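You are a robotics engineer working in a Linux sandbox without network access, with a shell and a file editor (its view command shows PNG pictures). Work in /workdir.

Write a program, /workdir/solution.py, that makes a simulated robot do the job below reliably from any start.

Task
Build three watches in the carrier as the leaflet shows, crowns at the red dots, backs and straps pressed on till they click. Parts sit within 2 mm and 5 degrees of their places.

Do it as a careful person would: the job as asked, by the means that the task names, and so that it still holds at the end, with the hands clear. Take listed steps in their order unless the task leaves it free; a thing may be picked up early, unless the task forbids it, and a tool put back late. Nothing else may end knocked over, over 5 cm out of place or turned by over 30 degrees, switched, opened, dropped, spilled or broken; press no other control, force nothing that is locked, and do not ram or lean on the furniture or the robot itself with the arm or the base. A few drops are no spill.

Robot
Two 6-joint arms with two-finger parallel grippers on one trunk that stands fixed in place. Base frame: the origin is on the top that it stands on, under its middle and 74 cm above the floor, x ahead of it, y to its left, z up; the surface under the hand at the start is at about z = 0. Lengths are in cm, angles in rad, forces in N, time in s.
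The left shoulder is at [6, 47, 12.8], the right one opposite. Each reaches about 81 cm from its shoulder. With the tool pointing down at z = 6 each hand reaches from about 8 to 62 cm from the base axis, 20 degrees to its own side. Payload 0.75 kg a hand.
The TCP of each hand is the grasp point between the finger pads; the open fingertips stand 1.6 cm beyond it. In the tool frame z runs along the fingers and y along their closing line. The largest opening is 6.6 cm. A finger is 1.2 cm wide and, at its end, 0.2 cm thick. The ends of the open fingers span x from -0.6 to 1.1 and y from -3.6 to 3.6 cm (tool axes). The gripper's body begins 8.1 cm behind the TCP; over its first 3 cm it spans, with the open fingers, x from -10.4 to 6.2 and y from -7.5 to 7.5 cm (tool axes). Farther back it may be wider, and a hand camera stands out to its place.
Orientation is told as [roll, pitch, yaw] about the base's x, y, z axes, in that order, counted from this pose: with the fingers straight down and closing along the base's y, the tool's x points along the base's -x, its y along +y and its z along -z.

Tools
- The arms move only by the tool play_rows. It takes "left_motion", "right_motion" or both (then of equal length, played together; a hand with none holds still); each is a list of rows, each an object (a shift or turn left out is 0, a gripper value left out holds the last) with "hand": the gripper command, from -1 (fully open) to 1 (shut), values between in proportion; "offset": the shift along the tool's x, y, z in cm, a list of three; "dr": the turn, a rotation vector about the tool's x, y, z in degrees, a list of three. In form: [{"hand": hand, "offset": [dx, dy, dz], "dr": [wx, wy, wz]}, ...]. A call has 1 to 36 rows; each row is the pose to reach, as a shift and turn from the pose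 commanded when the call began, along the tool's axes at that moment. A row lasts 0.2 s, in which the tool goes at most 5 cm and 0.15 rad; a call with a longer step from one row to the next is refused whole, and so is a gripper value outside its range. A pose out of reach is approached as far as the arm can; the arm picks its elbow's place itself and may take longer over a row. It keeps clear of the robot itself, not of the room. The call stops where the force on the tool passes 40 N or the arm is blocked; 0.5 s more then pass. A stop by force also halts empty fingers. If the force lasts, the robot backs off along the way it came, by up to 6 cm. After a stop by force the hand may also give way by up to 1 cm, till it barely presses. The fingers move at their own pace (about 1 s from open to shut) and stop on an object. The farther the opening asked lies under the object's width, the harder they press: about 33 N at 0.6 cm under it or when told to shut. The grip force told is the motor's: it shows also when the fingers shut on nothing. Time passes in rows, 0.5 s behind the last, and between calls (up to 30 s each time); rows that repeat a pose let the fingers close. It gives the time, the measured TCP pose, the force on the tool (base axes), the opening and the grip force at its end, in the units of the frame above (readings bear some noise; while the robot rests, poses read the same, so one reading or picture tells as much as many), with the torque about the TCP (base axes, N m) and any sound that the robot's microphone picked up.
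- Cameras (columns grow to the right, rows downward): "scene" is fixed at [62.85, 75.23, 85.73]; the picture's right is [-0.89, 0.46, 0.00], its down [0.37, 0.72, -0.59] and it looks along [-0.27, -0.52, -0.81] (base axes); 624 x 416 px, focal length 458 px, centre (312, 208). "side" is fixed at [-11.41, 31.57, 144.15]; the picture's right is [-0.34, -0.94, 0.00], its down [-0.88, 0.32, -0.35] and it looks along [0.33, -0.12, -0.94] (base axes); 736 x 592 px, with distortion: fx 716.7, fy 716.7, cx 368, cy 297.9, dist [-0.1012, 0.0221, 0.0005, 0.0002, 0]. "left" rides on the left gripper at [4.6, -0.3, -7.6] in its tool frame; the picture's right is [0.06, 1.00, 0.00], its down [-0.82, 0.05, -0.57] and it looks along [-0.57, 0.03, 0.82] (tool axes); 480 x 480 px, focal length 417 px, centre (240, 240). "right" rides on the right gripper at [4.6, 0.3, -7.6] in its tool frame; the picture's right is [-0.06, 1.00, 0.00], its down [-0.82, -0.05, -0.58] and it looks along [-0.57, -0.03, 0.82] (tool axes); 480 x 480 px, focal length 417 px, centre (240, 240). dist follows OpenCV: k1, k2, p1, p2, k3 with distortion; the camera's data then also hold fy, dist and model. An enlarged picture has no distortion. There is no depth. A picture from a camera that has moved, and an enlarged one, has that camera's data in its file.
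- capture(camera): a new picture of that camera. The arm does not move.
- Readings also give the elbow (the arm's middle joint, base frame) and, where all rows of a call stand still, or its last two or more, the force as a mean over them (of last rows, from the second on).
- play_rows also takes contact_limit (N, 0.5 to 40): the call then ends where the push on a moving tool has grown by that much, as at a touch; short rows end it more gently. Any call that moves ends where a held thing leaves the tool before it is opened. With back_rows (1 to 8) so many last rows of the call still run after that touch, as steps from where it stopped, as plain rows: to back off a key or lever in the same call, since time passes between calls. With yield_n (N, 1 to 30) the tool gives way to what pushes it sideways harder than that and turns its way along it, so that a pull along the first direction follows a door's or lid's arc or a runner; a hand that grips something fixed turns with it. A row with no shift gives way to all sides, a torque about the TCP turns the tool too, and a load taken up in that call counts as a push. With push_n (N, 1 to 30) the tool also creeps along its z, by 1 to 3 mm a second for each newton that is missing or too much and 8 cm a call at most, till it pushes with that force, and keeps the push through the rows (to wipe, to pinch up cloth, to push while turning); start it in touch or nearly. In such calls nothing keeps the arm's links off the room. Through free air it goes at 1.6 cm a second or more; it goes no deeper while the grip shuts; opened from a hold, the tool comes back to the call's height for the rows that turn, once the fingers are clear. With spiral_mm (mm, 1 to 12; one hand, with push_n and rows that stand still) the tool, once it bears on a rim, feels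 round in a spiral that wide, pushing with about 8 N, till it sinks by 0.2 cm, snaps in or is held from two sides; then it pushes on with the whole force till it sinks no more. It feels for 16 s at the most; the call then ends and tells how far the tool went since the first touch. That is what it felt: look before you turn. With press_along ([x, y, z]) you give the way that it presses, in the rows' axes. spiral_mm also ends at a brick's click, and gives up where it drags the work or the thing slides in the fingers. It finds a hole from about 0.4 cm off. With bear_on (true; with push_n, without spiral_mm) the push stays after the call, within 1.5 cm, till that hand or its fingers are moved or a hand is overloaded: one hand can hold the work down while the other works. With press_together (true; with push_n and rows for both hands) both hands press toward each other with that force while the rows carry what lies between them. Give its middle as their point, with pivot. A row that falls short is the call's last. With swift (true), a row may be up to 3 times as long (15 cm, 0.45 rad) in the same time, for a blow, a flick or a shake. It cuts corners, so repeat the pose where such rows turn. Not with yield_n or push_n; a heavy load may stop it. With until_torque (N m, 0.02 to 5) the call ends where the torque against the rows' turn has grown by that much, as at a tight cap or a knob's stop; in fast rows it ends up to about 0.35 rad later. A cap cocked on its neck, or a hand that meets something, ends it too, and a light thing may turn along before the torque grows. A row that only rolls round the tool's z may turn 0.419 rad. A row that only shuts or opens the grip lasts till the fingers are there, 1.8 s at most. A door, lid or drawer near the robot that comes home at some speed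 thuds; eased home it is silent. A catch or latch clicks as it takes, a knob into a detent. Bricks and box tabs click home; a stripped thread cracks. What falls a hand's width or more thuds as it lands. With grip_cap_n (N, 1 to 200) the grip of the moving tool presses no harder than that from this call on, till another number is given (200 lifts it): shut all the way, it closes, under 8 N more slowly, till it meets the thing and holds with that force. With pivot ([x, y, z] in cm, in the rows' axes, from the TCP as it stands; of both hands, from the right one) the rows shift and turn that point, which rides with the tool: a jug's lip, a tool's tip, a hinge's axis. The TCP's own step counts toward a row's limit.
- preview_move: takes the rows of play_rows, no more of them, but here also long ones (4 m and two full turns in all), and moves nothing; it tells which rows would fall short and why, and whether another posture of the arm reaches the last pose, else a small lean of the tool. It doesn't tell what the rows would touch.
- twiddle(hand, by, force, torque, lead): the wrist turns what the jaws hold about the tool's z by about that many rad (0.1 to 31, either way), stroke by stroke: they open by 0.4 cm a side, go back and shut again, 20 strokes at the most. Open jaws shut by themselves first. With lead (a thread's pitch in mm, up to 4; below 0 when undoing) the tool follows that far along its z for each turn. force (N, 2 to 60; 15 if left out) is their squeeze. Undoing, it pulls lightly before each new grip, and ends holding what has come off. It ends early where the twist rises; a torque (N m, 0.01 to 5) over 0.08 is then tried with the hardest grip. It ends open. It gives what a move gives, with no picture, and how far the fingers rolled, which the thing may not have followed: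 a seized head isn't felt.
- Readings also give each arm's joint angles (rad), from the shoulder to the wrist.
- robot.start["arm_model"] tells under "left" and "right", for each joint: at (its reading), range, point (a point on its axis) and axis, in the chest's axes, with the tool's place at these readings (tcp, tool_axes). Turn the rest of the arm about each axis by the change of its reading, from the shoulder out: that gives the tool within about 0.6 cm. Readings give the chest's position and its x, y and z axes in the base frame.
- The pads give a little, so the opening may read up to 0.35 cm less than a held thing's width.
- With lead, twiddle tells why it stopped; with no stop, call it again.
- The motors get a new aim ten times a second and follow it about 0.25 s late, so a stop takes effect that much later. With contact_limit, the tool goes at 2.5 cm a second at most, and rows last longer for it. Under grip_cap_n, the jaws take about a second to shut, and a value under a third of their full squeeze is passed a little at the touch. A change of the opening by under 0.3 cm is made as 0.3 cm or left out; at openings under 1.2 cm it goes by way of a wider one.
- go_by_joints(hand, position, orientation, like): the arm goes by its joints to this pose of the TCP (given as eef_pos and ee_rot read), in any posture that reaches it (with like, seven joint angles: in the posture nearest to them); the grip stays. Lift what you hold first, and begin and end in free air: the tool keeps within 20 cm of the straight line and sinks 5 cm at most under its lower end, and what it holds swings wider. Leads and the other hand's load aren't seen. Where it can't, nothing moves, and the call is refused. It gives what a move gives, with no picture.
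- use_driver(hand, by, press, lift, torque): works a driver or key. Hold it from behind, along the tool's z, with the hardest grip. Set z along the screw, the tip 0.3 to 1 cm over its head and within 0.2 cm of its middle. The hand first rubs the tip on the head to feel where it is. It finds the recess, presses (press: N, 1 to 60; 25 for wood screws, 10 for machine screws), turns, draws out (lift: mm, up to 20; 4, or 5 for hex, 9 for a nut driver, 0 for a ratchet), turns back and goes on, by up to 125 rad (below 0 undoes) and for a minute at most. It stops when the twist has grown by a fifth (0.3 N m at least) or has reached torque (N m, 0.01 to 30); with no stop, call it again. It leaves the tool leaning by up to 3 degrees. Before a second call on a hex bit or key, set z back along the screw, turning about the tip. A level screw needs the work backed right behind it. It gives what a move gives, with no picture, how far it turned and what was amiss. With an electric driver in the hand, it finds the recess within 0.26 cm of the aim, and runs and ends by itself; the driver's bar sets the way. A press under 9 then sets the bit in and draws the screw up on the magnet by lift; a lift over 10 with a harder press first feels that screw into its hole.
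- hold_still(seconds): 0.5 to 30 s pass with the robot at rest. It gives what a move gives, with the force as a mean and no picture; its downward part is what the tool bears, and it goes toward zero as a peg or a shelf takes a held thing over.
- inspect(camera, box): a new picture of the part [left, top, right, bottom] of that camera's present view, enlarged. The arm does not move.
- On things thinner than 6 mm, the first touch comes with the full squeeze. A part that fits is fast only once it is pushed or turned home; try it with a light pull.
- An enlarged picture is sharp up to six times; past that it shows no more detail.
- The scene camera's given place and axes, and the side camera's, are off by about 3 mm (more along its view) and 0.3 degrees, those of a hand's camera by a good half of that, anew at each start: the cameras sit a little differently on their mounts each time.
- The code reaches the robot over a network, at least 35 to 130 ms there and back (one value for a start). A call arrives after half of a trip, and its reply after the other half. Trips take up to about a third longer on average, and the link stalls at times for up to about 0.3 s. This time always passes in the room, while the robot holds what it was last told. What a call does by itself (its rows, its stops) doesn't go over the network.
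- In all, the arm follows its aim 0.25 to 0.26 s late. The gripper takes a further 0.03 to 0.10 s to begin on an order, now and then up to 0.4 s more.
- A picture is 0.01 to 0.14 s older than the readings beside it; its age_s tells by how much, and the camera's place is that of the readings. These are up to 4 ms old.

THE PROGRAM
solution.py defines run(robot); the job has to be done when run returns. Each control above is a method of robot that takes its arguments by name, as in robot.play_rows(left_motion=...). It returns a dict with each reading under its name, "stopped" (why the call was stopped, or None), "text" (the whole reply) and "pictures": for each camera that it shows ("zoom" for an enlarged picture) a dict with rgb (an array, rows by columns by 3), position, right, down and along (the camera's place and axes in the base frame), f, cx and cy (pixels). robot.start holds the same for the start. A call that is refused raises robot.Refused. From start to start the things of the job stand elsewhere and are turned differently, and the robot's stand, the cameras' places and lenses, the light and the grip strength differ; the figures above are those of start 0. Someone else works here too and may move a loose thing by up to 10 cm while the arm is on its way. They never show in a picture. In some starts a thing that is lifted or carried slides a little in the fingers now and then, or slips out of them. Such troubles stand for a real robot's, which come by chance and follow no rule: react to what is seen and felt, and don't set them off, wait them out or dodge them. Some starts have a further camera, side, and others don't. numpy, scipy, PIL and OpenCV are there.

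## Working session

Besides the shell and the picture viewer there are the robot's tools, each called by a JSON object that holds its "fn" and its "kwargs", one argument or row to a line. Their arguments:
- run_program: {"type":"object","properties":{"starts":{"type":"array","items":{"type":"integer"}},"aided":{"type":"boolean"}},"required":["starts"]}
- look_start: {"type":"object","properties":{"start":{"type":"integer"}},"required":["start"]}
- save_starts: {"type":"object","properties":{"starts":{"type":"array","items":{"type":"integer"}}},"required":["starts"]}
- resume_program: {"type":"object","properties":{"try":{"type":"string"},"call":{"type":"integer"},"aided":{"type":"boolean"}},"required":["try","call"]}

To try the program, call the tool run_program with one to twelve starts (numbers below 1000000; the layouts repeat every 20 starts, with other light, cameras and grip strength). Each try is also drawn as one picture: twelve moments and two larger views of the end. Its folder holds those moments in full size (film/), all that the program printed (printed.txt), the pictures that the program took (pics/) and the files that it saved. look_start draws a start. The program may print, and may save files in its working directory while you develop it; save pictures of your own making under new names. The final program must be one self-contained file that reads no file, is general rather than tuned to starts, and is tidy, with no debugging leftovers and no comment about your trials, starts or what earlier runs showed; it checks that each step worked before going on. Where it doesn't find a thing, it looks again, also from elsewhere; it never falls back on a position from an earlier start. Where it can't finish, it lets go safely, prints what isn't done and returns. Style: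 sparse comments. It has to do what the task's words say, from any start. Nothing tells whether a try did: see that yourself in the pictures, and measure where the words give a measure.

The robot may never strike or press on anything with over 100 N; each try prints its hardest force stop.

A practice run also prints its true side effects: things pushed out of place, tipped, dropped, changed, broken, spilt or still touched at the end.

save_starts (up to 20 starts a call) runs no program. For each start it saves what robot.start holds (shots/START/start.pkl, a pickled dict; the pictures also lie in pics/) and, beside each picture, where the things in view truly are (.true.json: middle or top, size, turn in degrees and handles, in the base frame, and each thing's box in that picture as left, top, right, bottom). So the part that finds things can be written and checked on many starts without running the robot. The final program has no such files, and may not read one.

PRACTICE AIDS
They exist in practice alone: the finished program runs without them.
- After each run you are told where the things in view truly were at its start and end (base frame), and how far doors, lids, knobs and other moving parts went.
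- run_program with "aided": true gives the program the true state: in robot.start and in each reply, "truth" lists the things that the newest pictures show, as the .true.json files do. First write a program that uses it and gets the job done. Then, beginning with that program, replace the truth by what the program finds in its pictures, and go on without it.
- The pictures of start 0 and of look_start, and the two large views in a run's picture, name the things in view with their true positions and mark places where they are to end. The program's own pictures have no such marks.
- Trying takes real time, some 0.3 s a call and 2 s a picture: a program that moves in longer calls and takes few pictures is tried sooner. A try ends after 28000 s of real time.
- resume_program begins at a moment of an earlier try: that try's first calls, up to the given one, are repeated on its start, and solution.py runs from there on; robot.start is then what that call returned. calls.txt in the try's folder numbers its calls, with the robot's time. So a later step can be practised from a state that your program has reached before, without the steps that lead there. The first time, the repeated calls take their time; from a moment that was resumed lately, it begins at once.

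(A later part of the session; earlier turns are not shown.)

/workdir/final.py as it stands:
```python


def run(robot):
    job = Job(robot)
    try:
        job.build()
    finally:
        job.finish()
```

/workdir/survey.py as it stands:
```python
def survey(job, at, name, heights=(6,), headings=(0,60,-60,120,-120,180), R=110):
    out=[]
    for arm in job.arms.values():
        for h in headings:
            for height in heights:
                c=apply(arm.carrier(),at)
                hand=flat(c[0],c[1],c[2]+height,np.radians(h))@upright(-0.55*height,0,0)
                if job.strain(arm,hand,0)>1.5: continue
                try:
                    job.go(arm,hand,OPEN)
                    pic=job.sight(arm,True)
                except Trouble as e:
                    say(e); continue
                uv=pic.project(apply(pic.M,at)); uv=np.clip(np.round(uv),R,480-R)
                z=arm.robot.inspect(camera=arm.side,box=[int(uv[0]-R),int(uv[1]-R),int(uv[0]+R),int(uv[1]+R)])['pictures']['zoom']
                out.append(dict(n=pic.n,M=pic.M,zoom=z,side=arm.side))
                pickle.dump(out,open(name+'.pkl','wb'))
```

```bash
cd /workdir && ls && wc -l src/*.py final.py && cat fin.sh mk.sh && cat body.py
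```

```text
an1.py
an10.py
an11.py
an12.py
an13.py
an14.py
an15.py
an2.py
an3.py
an4.py
an5.py
an6.py
an7.py
an8.py
an9.py
b1.pkl
body.py
body_drop.py
body_end.py
body_flip.py
body_main.py
body_press.py
body_tid.py
body_un.py
bundle.py
carriers.pkl
col.py
cov.pkl
cov.py
cov2.py
crown.pkl
dbg.py
dev.py
dr.py
e1.py
e2.py
e3.py
e4.py
e5.py
e6.py
ed.py
ep.sh
exam.pkl
fin.sh
final.py
fl.sh
geo.py
hooks.py
kin.py
laid.pkl
lg.sh
lib0.py
lint.py
mem.txt
mk.sh
mont.py
mp.py
o1.txt
o2.txt
ov.py
p1.py
p2.py
p3.py
p4.py
p5.py
p6.py
pics
plot.py
pv.py
q1.py
q2.py
q3.py
q4.py
rec_044.pkl
resume.py
runs
sd.py
shapefit.py
shapes_p.py
shots
sk.py
sm.sh
solution.py
sp.py
src
src_v1
src_v2
src_v3
src_v4
src_v5
src_v6
src_v7
src_v8
st1.py
start0
survey.py
t1.py
t10.py
t11.py
t12.py
t13.py
t14.py
t15.py
t16.py
t17.py
t2.py
t20.py
t21.py
t22.py
t23.py
t3.py
t4.py
t5.py
t6.py
t7.py
t8.py
t9.py
td.py
te.py
tr.py
truth.py
ts.py
v
xd.py
xe.pkl
xe.py
xs.py
yd.py
ye.py
ye_back.pkl
ye_buckle.pkl
ye_case.pkl
ye_holed.pkl
yf.py
ys.py
yt.py
zv.py
   146 src/a_geom.py
   220 src/b_view.py
   130 src/c_parts.py
   191 src/c_search.py
   205 src/c_stray.py
    50 src/d_kin.py
   276 src/e_arm.py
  1012 src/g_job.py
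     8 final.py
  2238 total
cd /workdir
cat src/*.py final.py | grep -v DEBUG > solution.py; python -c "import solution"
# sh mk.sh [RUN CALL]
cd /workdir
python - "$@" <<'P' > resume.py
import sys,glob,pickle,base64,os
if len(sys.argv)<3: print('RESUME=None')
else:
    f=glob.glob('runs/%s*'%sys.argv[1])[0]+'/state.pkl'; n=int(sys.argv[2])
    print('RESUME=(%d,%r)'%(n,base64.b64encode(pickle.load(open(f,'rb'))[int(sys.argv[-1])]) if os.path.exists(f) else None))
P
cat src/*.py resume.py hooks.py survey.py body.py > solution.py; python -c "import solution"
VERBOSE=True; SHOTS=60; TRUTH=True
def print(*a): say('   P', *a); sys.stdout.write(' '.join(map(str, a))[:110] + '\n')
def body(job):
    arm = job.arms['left']; arm.sent = job.arms['right'].sent = None; arm.parked = job.arms['right'].parked = False
    p = [p for p in job.parts if p.tint == 'white' and p.name == 'buckle'][0]
    p.at, p.taken = p.on_plate(-4, -3.3), 2
    try:
        job.attempt(job.inspect, arm, p, 1.0, True)
        job.install(p)
    finally: job.finish()
def run(robot): _main(robot, body)
```

```bash
cd /workdir && sed -n 1,520p src/g_job.py
```

```text
# ---------------------------------------------------------------- the job

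class Hold:
    """A way to grip a part: the fingertips' place and turn on it, and its width there.
    With a final hold the part can be seated or, if it lies upside down, turned over."""

    def __init__(self, point, yaw, width, cost=0.0, final=True, lean=0):
        self.hand, self.width, self.cost, self.final = leaning(upright(*point, np.radians(yaw)), lean), width, cost, final
        self.leans = (0, 6) if lean else (0, 6, -6, 12, -12, 18, -18)
        self.place = point, yaw % 180


def across(places, z, width, cost, final=False):
    return [Hold((0, y, z), yaw, width, cost + 0.1 * (yaw < 0), final) for y in places for yaw in (90, -90)]


def along(z, width, cost, final=False):
    return [Hold((0, 0, z), yaw, width, cost + 0.1 * (yaw == 0), final) for yaw in (180, 0)]


def strap_holds(*places):
    return [Hold((0, y, 0.25), yaw, 2.2, 0.7 * k + 2 * (yaw < 0), k < 2) for k, y in enumerate(places) for yaw in (90, -90)]


def under_holds(first, second, z, width, *places):
    return ([Hold((0, y, z + 0.17), yaw, width, lean=-28) for y, yaw in ((first, 90), (second, -90))]
            + across({first, second, *places}, z, width, 0.0))


class Kind:
    """How a kind of part is handled. entry and release are heights over the seat; play is the leeway sideways."""

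    def __init__(self, side, ground, z, base, seat, room, squeeze, entry, release, play, top, holds, under):
        self.side, self.ground, self.z = side, ground, z
        self.base, self.seat = base, pose(seat)
        self.room, self.squeeze, self.top, self.holds = room, squeeze, top, (holds, under)
        self.entry, self.release, self.play = entry, release, play


KINDS = {
    'case': Kind('left', 'mat', 0.0, None, (0, 0, 0.035), 1.0, 10, 0.36, (-0.1, 0.15), 0.15, (0, 0, 0.3),
                 [Hold((0, 0, 0.58), yaw, 4.6, yaw / 1800) for yaw in (0, 180)]
                 + across((-0.95, 0.95), 0.58, 3.9, 1.5, True) + across((-2.8, 2.8), 0.45, 2.98, 3.0),
                 under_holds(1.3, -1.3, 0.25, 3.9) + across((-2.8, 2.8), 0.45, 2.98, 1.5)),
    'board': Kind('left', 'tray', 1.3, 'case', (0, 0, 0.325), 0.45, 8, 0.75, (0.45, 0.78), 0.15, (0, -0.2, 0.12),
                  across((-0.35,), 0.12, 2.6, 0.0, True) + across((0.35, -1.05), 0.12, 2.6, 1.5, True) + along(0.12, 3.65, 2.0),
                  under_holds(0, 0, 0.1, 3.18, -0.8, 0.7) + along(0.1, 3.86, 0.5)),
    'cell': Kind('left', 'tray', 1.3, 'board', (0, -0.35, 0.12), 0.9, 6, 0.3, (-0.1, 0.1), 0.07, (0, 0, 0.35),
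                 across((0,), 0.18, 2.1, 0.0, True) + along(0.18, 2.5, 1.0) + across((-0.8, 0.8), 0.18, 2.1, 2.0),
                 under_holds(0.6, -0.6, 0.13, 2.1) + along(0.13, 2.5, 0.5)),
    'back': Kind('right', 'tray', 1.3, 'case', (0, 0, 0.78), 0.9, 8, 0.3, (0.0, 0.3), 0.12, (0, 0, 0.6),
                 along(0.12, 4.5, 0.0, True) + across((0,), 0.12, 3.8, 0.2, True) + across((-1.1, 1.1), 0.12, 3.8, 2.0),
                 under_holds(0, 0, 0.08, 3.8, -1.1, 1.1) + along(0.08, 4.5, 0.5)),
    'buckle': Kind('right', 'tray', 1.0, 'case', (0, -2.35, 0.325), 1.0, 10, 0.63, (0.0, 0.4), 0.15, (0, -0.35, 0.6),
                   strap_holds(-3.1, -4.3, -1.8, -5.6, -0.5), under_holds(-5.6, -2.5, 0.2, 2.2, -4, -0.5)),
    'holed': Kind('right', 'tray', 1.0, 'case', (0, 2.35, 0.325), 1.0, 10, 0.63, (0.0, 0.4), 0.15, (0, 0.35, 0.6),
                  strap_holds(1.8, 5.0, 3.4, 7.0, 0.5, 9.5), under_holds(3, 8.9, 0.1, 2.2, 6, 0.5)),
}
STRAPS = ('buckle', 'holed')
PRESSED = ('back', *STRAPS)
ENLARGED = {'cell': ((0, 0, 0.4), 3.2)}
SPARE = {'case': (-8.6, 8.6), 'board': (-9.6, -6.5, 8.6), 'cell': (-10, -6.5, 8.6), 'back': (-9.4, -6.5, 8.6),
         'buckle': (-3.3, 14.5), 'holed': (-12.0, 2.8)}
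VIEWS = {'left': [(34, 12, 0), (22, 28, 0), (30, 36, 0), (34, 48, 0), (46, 36, 0), (14, 12, -90), (22, 32, -150), (18, 24, 0),
                  (30, 48, 60), (42, 24, 0), (30, 8, 0), (14, 8, -90), (18, 24, 60)],
         'right': [(27, -24, 0), (28, -44, 0), (22, -33, 30), (36, -34, 0), (36, -50, 0), (24, -14, 0), (34, -16, 0),
                   (20, -48, 60), (20, -24, 60), (28, -60, -30), (29, -3, 0)]}
BODY = np.array([[x, k * y, -z] for k in (-1, 0, 1) for x, y, z in (
    (-10.6, 3, 10), (-10.6, 3, 16), (-6.5, 5, 10), (-2.5, 7.5, 10), (2.5, 7.5, 10), (6.5, 2.5, 10))])
LYING = [0.2, 0.2, 0.005, 0.002, 0.002, 0.05]
ALOFT = 5.5
PRESSES, ATTEMPTS, ROUNDS = 3, 16, 3


def fingertips(openings):
    """Points that the ends of the fingers take up at these openings, with a small margin."""
    return np.array([[x * (1 + 0.6 * up), k * (opening / 2 + thick * (0.22 + 0.4 * up)), 0.02 - up] for opening in openings
                     for k in (-1, 1) for x in (-0.6, -0.2, 0.2, 0.6) for thick in (0, 1) for up in (0, 0.25, 0.6, 1.2)])


class Part:
    def __init__(self, name, lane, tint):
        self.name, self.kind, self.lane = name, KINDS[name], lane
        self.tint = tint if tints_of(name)[0] else None
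        self.label = '%s of the %s watch' % (name + ' strap' * (name in STRAPS), tint)
        self.at = self.base = self.watch = self.inside = None
        self.trail, self.tried = [], []
        self.done = self.clicked = self.missed = self.closed = self.absent = False
        self.taken, self.touches, self.proud, self.losses = 0, 0, np.inf, 0
        self.lay(False)

    def looks(self, under):
        return ('watch' if self.closed else self.name) + ' under' * under

    def lay(self, under):
        """Note whether it lies upside down."""
        self.under, self.form = under, self.looks(under)
        self.shape, self.middle = shape_of(self.form, self.tint), bounds(self.form).mean(0)
        self.holds = self.kind.holds[under]

    @property
    def seat(self):
        if self.base is None:
            return pose((self.lane, 0, 0)) @ self.kind.seat
        return (self.base.seat if self.base.at is None else self.base.at) @ self.kind.seat

    def on_plate(self, x=0.0, y=0.0):
        droop = {'buckle': 0.018, 'holed': -0.018}.get(self.form, 0)
        rise = {'board': 0.1, 'back': -0.1}.get(self.form, -3 * abs(droop))
        return pose((x, y, PLATE + rise), turn([droop, 0, 0]))

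    def lose(self, *places):
        filled = self.form == 'case' and self.watch[1].done
        self.at, self.trail = self.seat if filled else None, [np.array(xy[:2]) for xy in places]
        self.done, self.losses = False, self.losses + 1

    def fault(self):
        """How far it is from its seat: sideways, in height, in tilt and in yaw."""
        off = inv(self.seat) @ self.at
        return norm(off[:2, 3]), off[2, 3], np.pi if self.under else tilt_of(off), abs(yaw_of(off))

    def seated(self):
        """Whether it lies in its seat, or on it if it has yet to be pressed."""
        side, height, tilt, yaw = self.fault()
        # A strap keeps the skew with which it clicks home.
        if self.name in STRAPS and abs(apply(inv(self.seat) @ self.at, self.middle)[0]) > 0.11 + 0.015 * self.taken:
            return False
        if self.name in PRESSED:
            return side < 0.22 and height < (0.24 if self.name == 'back' else 0.4) and tilt < 0.12 and yaw < 0.07
        return side < 0.17 and height < 0.13 and tilt < 0.06 and yaw < 0.07

    def lies_level(self):
        """Whether its height is known, because it lies on the plate or on the floor of its seat."""
        return (self.seated() and self.name not in PRESSED) or (tilt_of(self.at) < 0.09 and self.at[2, 3] < PLATE + 0.3)

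    def home(self):
        if self.name in PRESSED:
            return self.clicked
        if self.name == 'cell':
            # A cell fits tightly and may stand too little proud to show, so the fingertips feel its height.
            return self.caught() and self.proud < 0.05 * self.touches
        return self.seated()

    def fix(self):
        """From now on it goes along with its case."""
        case = self.watch[0]
        if self.clicked:
            self.at, case.closed = self.seat, True
            case.lay(False)
        self.done, self.touches, self.inside = True, 0, inv(case.at) @ self.at

    def caught(self):
        """Whether it hangs on the rim of its seat."""
        side, height, tilt, yaw = self.fault()
        return side < (0.3 if self.base else 0.6) and height < self.kind.entry + 0.1 and tilt < 0.3 and yaw < 0.15


class Job:
    def __init__(self, robot):
        self.sounds = Counter()
        self.arms = {side: Arm(robot, side, self.sounds) for side in ('left', 'right')}
        self.Refused = robot.Refused
        self.parts, self.shots, self.gone, self.losses, self.vain = [], [], [], [], []
        self.carrier = self.shape = None
        self.popped = 0
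        self.fresh = {side: list(views) for side, views in VIEWS.items()}

    def other(self, arm):
        return self.arms['right' if arm.side == 'left' else 'left']

    # ------------------------------------------------------------ moving about

    def hazard(self, arm, hand):
        """How far the gripper's body would come into the room of the leaflet, the pole or the arm's own foot."""
        x, y, z = apply(hand, BODY).T
        depth = [6 - np.hypot(x, y), 11 - norm(np.c_[x, y] - arm.chain.shoulder[:2], axis=1)]
        if self.carrier is not None:
            depth.append(np.minimum(x - self.carrier[0, 3] - 21.5 - 0.55 * z, 36 - np.abs(y)) / 3)
        return 2 * max(0, np.max(depth))

    def strain(self, arm, hand, rise=3.0):
        """How awkward a hand pose is for an arm."""
        q = arm.joints_for(hand) if arm.span(hand) < 67 else None
        if q is None or (rise and arm.joints_for(lifted(hand, rise)) is None):
            return np.inf
        return (5 * max(0, 1.25 - q[2]) ** 2 + 12 * max(0, 0.9 - q[2]) + 4 * max(0, abs(q[5]) - 2.7)
                + self.hazard(arm, hand))

    def park(self, arm):
        if not arm.parked:
            self.go(arm, upright(26, 42 * arm.sign, 20), alone=False)
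            arm.parked = True

    def clearance(self, arm, goal):
        """The least height over a place at which what the hand holds passes over the trays and the watches."""
        corners = np.vstack([apply(hand @ arm.grasp, arm.held.shape.corners()) - hand[:3, 3] for hand in (arm.hand, goal)])
        margin = 0.8 + 0.06 * norm(corners, axis=1).max() + max(0.2, -corners[:, 2].min())
        carrier = arm.carrier(goal)
        tall = carrier[2, 3] + (1.5 if any(p.name == 'back' and p.at is not None for p in self.parts) else 1.1)

        def floor(xy):
            outside = np.abs(apply(inv(carrier), corners + [*xy, 0])[:, :2]) - [10.5, 12]
            return margin + np.interp(norm(np.maximum(outside, 0), axis=1).min(), [2, 5], [tall, 1.9])

        return floor

    def go(self, arm, goal, opening=None, height=ALOFT, alone=True):
        if alone:
            self.park(self.other(arm))
        floor = self.clearance(arm, goal) if arm.held else lambda xy: height
        if self.carrier is not None and (norm(apart(arm.hand, goal)[:3]) > 12 or norm(apart(arm.hand, goal)[3:]) > 0.6):
            # Beside the leaflet the hand comes and goes without turning.
            for T in (arm.hand, goal):
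                if T[0, 3] > self.carrier[0, 3] + 18:
                    xy = self.carrier[0, 3] + 11, T[1, 3] + 3 * arm.sign
                    via = pose((*xy, max(T[2, 3], floor(xy))), T[:3, :3])
                    if arm.joints_for(via) is not None:
                        arm.travel(via, floor, opening)
        arm.travel(goal, floor, opening)

    def view(self, arm, x, y, heading, height, sides=(0,)):
        """The best hand pose from which, shifted to these sides, to look at a place, or None."""
        options = []
        for swing in np.radians([0, 30, -30, 60, -60, 90, -90, 135, -135, 180]):
            for lean in (0, 12, -12):
                hand = leaning(upright(0, 0, height, heading + swing), lean)
                eye, ray = (hand @ inv(arm.mount))[:3, 3], hand[:3, :3] @ [-0.45, 0, 1]
                hand[:2, 3] = (x, y) - (eye + ray * (1.2 - eye[2]) / ray[2])[:2]
                strain = max(self.strain(arm, hand @ pose((0, side, 0)), 0) for side in sides)
                options.append((strain + 0.8 * abs(swing) + lean / 30, hand))
            if min(cost for cost, _ in options) < 0.8 * abs(swing) + 0.3:
                break
        cost, hand = min(options, key=lambda option: option[0])
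        return hand if cost < 8 else None

    def shoot(self, arm, x, y, heading, height=23.0):
        hand = self.view(arm, x, y, heading, height)
        if hand is None:
            return None
        self.go(arm, hand, OPEN)
        pic = arm.look()
        pic.found, pic.arm = {}, arm
        self.shots.append(pic)
        return pic

    # ------------------------------------------------------------ the carrier

    def find_carrier(self):
        plain = shape_of('carrier', ('other',) * 3)
        labels = [[], [], []]
        for arm in (self.arms['right'], self.arms['left']):
            places = [(30, 3 * arm.sign), (30, 14 * arm.sign), (22, 5 * arm.sign), (38, 5 * arm.sign), (30, -6 * arm.sign)]
            if self.carrier is not None:
                places.insert(0, apply(self.carrier, (-4 * arm.sign, 0, 0))[:2])
            for x, y in places:
                pic = self.shoot(arm, x, y, 0.0, 19.0)
                nests = detect(pic, 'nest', 'plate', 1.4, -np.pi / 2) if pic else []
                fits = [fit(pic, plain, inv(pic.eye) @ T @ pose((-lane, 0, 0)), [1, 1, 1, 0.06, 0.06, 0.06], pic.blocked,
                            reach=16) for _, T, _ in nests[:2] for lane in LANES]
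                best = best_of(fits)
                if best.share > 0.7:
                    self.carrier = arm.learn(pic, best.M)
                    arm.note_carrier(self.carrier)
                    for seen, lane in zip(labels, LANES):
                        like = Likeness(pic, [(shape_of('nest', 'pink'), best.M @ pose((lane, 0, 0)))] + pic.blocked)
                        if like.shown > 0.5 and 'pink' in like.colours:
                            seen.append((like.rosy['pink'], like.colours['pink'].sum() / like.colours['gold'].sum()))
                    if arm.side == 'right' or all(labels):
                        break
        if not (all(labels) and all(arm.carriers for arm in self.arms.values())):
            raise Trouble('the carrier was not found')
        rosy, light = np.array([np.max(seen, 0) for seen in labels]).T
        pink = rosy.argmax()
        black = min((k for k in range(3) if k != pink), key=lambda k: light[k])
        self.prepare(tuple('pink' if k == pink else 'black' if k == black else 'white' for k in range(3)))

    def prepare(self, tints):
        self.tints, self.shape = tints, shape_of('carrier', tints)
        watches = [[Part(name, lane, tint) for name in KINDS] for lane, tint in zip(LANES, tints)]
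        for watch in watches:
            for part in watch:
                part.watch, part.base = watch, next((p for p in watch if p.name == part.kind.base), None)
        # Pink goes first, since in a glare it may pass for white.
        self.parts = list(chain(*zip(*sorted(watches, key=lambda watch: watch[0].tint != 'pink'))))

    def lying(self, but):
        """The shapes and poses of the parts on the carrier."""
        return [(p.shape, p.watch[0].at @ p.inside if p.done else p.at) for p in self.parts
                if p is not but and (p.watch[0] if p.done else p).at is not None]

    def scene(self, arm, pic, M, but=None):
        """All that a picture shows, with the carrier at M."""
        things = [(shape, M @ at) for shape, at in self.lying(but)]
        if arm.held not in (None, but):
            things.append((arm.held.shape, arm.mount @ arm.grasp))
        return things + [(self.shape, M)] * (but is not self) + pic.blocked

    def carrier_in(self, arm, pic):
        """Fit the carrier in a picture that was taken after a long move."""
        M, fits = inv(pic.eye) @ arm.carrier(), []
        for x, y, slide in ((0, 0, 30), (0, 0, 60), (0.8, 0, 15), (-0.8, 0, 15), (0, 0.8, 15), (0, -0.8, 15)):
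            start = M @ pose((x, y, 0))
            fits.append(fit(pic, self.shape, start, [1, 1, 1, 0.06, 0.06, 0.06], self.scene(arm, pic, start, self), 'mat',
                            slide, 16))
            if best_of(fits).share > 0.6:
                break
        return best_of(fits)

    def sight(self, arm, rough=False, needed=True):
        """Look at the carrier and at what the hand holds; gives the picture, with the carrier's pose in it."""
        pic = arm.look()
        pic.M = inv(pic.eye) @ arm.carrier()
        M = self.carrier_in(arm, pic).M if rough else pic.M
        if arm.held:
            self.check_grasp(arm, pic, self.scene(arm, pic, M, arm.held))
        f = fit(pic, self.shape, M, [1, 1, 1, 0.03, 0.03, 0.03], self.scene(arm, pic, M, self), slide=8, reach=5.5)
        if f.share > 0.4 and f.count * f.share > 25:
            arm.note_carrier(arm.learn(pic, f.M))
            pic.M = f.M
        elif needed:
            raise Trouble('the carrier is not where it was')
        return pic

    def locate(self, arm, pic, part, M, doubt, others, ground, slide):
        """Fit a part that is expected at M in the picture, or within slide px of that."""
        reach = 5.5 if slide < 12 else 11
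        if part.name in ENLARGED:
            middle, size = ENLARGED[part.name]
            at = apply(M, middle)
            zoom = arm.enlarge(pic, at, size + 2 * slide * at[2] / pic.f)
            pic, slide, reach = zoom, slide * zoom.f / pic.f, 1.5 * reach
        f = fit(pic, part.shape, M, doubt, others, ground, slide, reach)
        slip = miscount(pic, [(part.shape, f.M)] + others) if part.form == 'holed' else 0
        if slip:
            f = fit(pic, part.shape, f.M @ pose((0, slip, 0)), doubt, others, ground, 0, 5.5)
        return f

    def check_grasp(self, arm, pic, others):
        """Fit the held part, which can only slide and turn between the pads."""
        part = arm.held

        def attempt(pitch, loose, slide):
            grasp = pose(R=turn([0, pitch, 0])) @ arm.grasp
            R, p = inv(grasp)[:3, :3], inv(grasp)[:3, 3]
            spread = np.block([[R, np.cross(p, R.T).T], [np.zeros((3, 3)), R]])
            spread *= [0.1 * loose, 0.03, 0.1 * loose, 0.008 * loose, 0.02 * loose, 0.008]
            return self.locate(arm, pic, part, arm.mount @ grasp, spread @ spread.T, others, 'plate', slide)

        if arm.opening < arm.width - 0.4:
            raise Trouble('the %s has slipped from the fingers' % part.label)
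        best = attempt(0, 1, 0)
        if best.share < 0.75:
            rival = best_of(attempt(pitch, 5, 30) for pitch in (0, 0.12, -0.12, 0.3, -0.3, 0.55, -0.55))
            if rival.count * rival.share > 1.3 * best.count * best.share:
                best = rival
        if best.share < 0.4:
            raise Trouble('the %s is not in the fingers as it was' % part.label)
        arm.grasp = inv(arm.mount) @ best.M

    def measure(self, arm, pic, part, doubt, slide=8, least=0.5):
        """Fit a part that lies on the carrier; says whether it showed."""
        f = self.locate(arm, pic, part, pic.M @ part.at, doubt, self.scene(arm, pic, pic.M, part), 'plate', slide)
        part.absent = f.total > 40 and f.share < 0.3
        if f.share < least or f.count < 26:
            return False
        part.at = inv(pic.M) @ f.M
        for p in part.watch[1:] if part.name == 'case' else ():
            p.at = part.at @ p.inside if p.done else p.at
        return True

    def level_off(self, arm, pic, part):
        """Measure a part better where its height is known."""
        if part.lies_level():
            rest = pose((0, 0, part.seat[2, 3])) if part.seated() else part.on_plate()
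            eye = inv(pic.M)[:3, 3]
            ray = part.at[:3, 3] - eye
            part.at = flat(*(eye + ray * (rest[2, 3] - eye[2]) / ray[2])[:2], 0, yaw_of(part.at)) @ rest
            self.measure(arm, pic, part, LYING)

    def shift_watch(self, arm, pic, case):
        """A case has some play in its nest; it may be pushed up onto the rim, or be knocked out."""
        if case.at is None:
            return
        if not self.measure(arm, pic, case, [0.1, 0.1, 0.003, 0.001, 0.001, 0.02]):
            if self.measure(arm, pic, case, [0.4, 0.4, 0.15, 0.05, 0.05, 0.1], 25, 0.7):
                self.level_off(arm, pic, case)
            elif case.closed and case.absent:
                case.lose(self.on_carrier(arm, case.at)[:, 3])
        if case.done and (case.fault()[0] > 0.2 or case.fault()[1] > 0.13):
            case.done, case.touches = False, 0

    # ------------------------------------------------------------ finding a part

    def unknown(self, pic, part, T):
        """Whether a pose is no picture on the leaflet, no part already known and none that was taken away since."""
        age = self.shots.index(pic) if pic in self.shots else len(self.shots)
        printed = part.name != 'case' and T[0, 3] > self.carrier[0, 3] + 21 and abs(T[1, 3]) < 40
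        gone = any(name == part.name and when > age and norm(T[:2, 3] - xy) < 3 for name, xy, when in self.gone)
        known = any(p.name == part.name and p.at is not None and norm(apart(self.on_carrier(pic.arm, p.at), T)[:2]) < 1.2
                    for p in self.parts)
        return not (printed or gone or known)

    def sightings(self, pic, part):
        """Where a picture shows such a part as it was laid out."""
        if part.name not in pic.found:
            heading = None if part.name == 'case' else yaw_of(self.carrier)
            pic.found[part.name] = detect(pic, part.name, part.kind.ground, part.kind.z, heading)
        return [flat(*T[:3, 3], yaw_of(T)) for tint, T, _ in pic.found[part.name]
                if tint == part.tint and self.unknown(pic, part, T)]

    def laid_out(self, part):
        """Where such a part was seen before, or is seen in new pictures."""
        side = part.kind.side
        for pic in self.shots[::-1]:
            if pic.arm.side == side:
                yield from self.sightings(pic, part)
        while self.fresh[side]:
            x, y, heading = self.fresh[side].pop(0)
            pic = self.shoot(self.arms[side], x, y, np.radians(heading))
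            if pic:
                yield from self.sightings(pic, part)

    def confirm(self, part, guess):
        """The pose of a part that was laid out, seen from close by, or None."""
        plan = self.plan(part, lambda arm: guess)
        self.gone.append((part.name, guess[:2, 3], len(self.shots)))
        pic = plan and self.shoot(plan[0], *apply(guess, part.middle)[:2], heading_of(guess @ plan[2]),
                                  15.0 if part.name == 'holed' else 13.0)
        seen = [T for T in (self.sightings(pic, part) if pic else ()) if part.tint or norm(apart(T, guess)[:2]) < 4]
        return min(seen, key=lambda T: norm(apart(T, guess)[:2]), default=None)

    def register(self, arm, pic):
        """If the newest picture shows the carrier, all that lies on it is known there."""
        f = self.carrier_in(arm, pic)
        pic.arm, pic.M, pic.known = arm, f.M, []
        if f.share > 0.6 and f.count > 100:
            arm.note_carrier(arm.learn(pic, f.M))
            pic.known = self.scene(arm, pic, f.M)
        return pic

    def stray(self, pic, part, T):
        """Whether a pose may be that of a dropped part, and not of one that still waits in its place."""
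        waiting = [W for old in self.shots if part.taken and part.name in old.found for W in self.sightings(old, part)]
        return self.unknown(pic, part, T) and all(norm(apart(W, T)[:2]) > 1.5 for W in waiting)

    def dropped(self, pic, part, xy, reach):
        """Where the newest picture may show the part, lying anyhow within reach of xy, and whether upside down."""
        self.register(pic.arm, pic)
        found = [(merit - 0.25 * under, under, T) for under in (False, True)[:2 - (part.name in STRAPS)]
                 for merit, T in strays(pic, part.looks(under), part.tint, xy, reach)]
        return [(under, T) for merit, under, T in sorted(found, key=lambda s: -s[0]) if merit > 0.85 and self.stray(pic, part, T)]

    def search(self, part, places):
        """Look round places where a part was lost, from three sides."""
        for k, heading in enumerate(np.radians([0, 70, -70]) + 0.5 * np.sin(2.4 * (part.losses - 1))):
            for xy in places:
                arm = min(self.arms.values(), key=lambda arm: norm(xy - arm.chain.shoulder[:2]))
                pic = self.shoot(arm, *xy, heading, 18.0 - 2 * k)
                if pic:
                    yield from self.dropped(pic, part, xy, 11)[:2]
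                    seat = self.on_carrier(arm, part.seat)
                    if part.taken and norm(apply(seat, part.middle)[:2] - xy) < 8:
                        yield False, seat

    def sweep(self, part):
        """Look everywhere."""
        views = [(arm, x, y, np.radians(h)) for arm in self.arms.values() for x, y, h in VIEWS[arm.side]]
        for arm, x, y, heading in sorted(views, key=lambda view: view[0].side != part.kind.side):
            pic = self.shoot(arm, x, y, heading + 0.25, 20.0)
            if pic:
                yield from self.dropped(pic, part, (x, y), 13)[:1]

    def examine(self, arm, part, guess, heading):
        """Settle how a dropped part lies, from two pictures taken close by; gives its pose and the last picture."""
        middle = apply(guess, part.middle)[:2]
        hand = self.view(arm, *middle, heading, 8.0, (-2.5, 2.5))
        if hand is None:
            return None, None
        pics = []
        for side in (-2.5, 2.5):
            self.go(arm, hand @ pose((0, side, 0)), OPEN)
            pics.append(self.register(arm, arm.look()))
        first, pic = pics
        first.eye = pic.eye @ (pic.M @ inv(first.M) if first.known and pic.known else inv(pic.told) @ first.told)
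        options = [(1.15, part.under, None)]
        for under in (False, True)[:2 - (part.name in STRAPS)]:
            form = part.looks(under)
            starts = [T for p in pics for _, T in strays(p, form, part.tint, middle, 3)[:2]] + [guess] * (under == part.under)
            for start in starts + [T @ flat(yaw=np.pi) for T in starts if form == 'watch']:
                merit, T = fit_pair(pics, form, part.tint, start)
                if merit and self.stray(pic, part, T):
                    options.append((merit, under, T))
        _, under, T = max(options, key=lambda option: option[0])
        part.lay(under)
        return T, pic

    def check_side(self, arm, part, T):
        """Settle which side of a strap is up: on its underside, the block at its end stands proud of the band."""
        end = np.sign(part.middle[1])
        out = (T[:3, 3] - arm.chain.shoulder)[:2]
        heading = yaw_of(T) + np.pi * (T[:2, 0] @ out < 0)
        pic = self.shoot(arm, *apply(T, (0, 1.5 * end, 0))[:2], heading, 6.0)
        if pic is None:
            return T
        M = fit(pic, part.shape, inv(pic.eye) @ T, [1, 1, 0.5, 0.02, 0.02, 0.04], pic.blocked, 'plate', 30, 11).M
        zoom = arm.enlarge(pic, apply(M, (0, 0.9 * end, 0.4)), 4.0)
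        rise = pose((0, 0, 0.285 if part.name == 'holed' else 0.11))
        upper, under = (fit(zoom, shape_of(form, part.tint), start, [0.1, 0.1, 0.1, 0.01, 0.03, 0.02], pic.blocked, 'plate', 12, 11)
                        for form, start in ((part.name, M), (part.name + ' under', M @ rise)))
        part.lay(bool(under.share > upper.share + 0.03))
        return T @ rise if part.under else T

    def retrieve(self, part, guesses):
        """The pose of a dropped part at the first of the guesses that proves right, and the picture that shows it."""
        for under, guess in guesses:
            part.lay(under)
            middle = apply(guess, part.middle)[:2]
            if sum(norm(middle - xy) < 1.2 for xy in self.vain) < 2:
```

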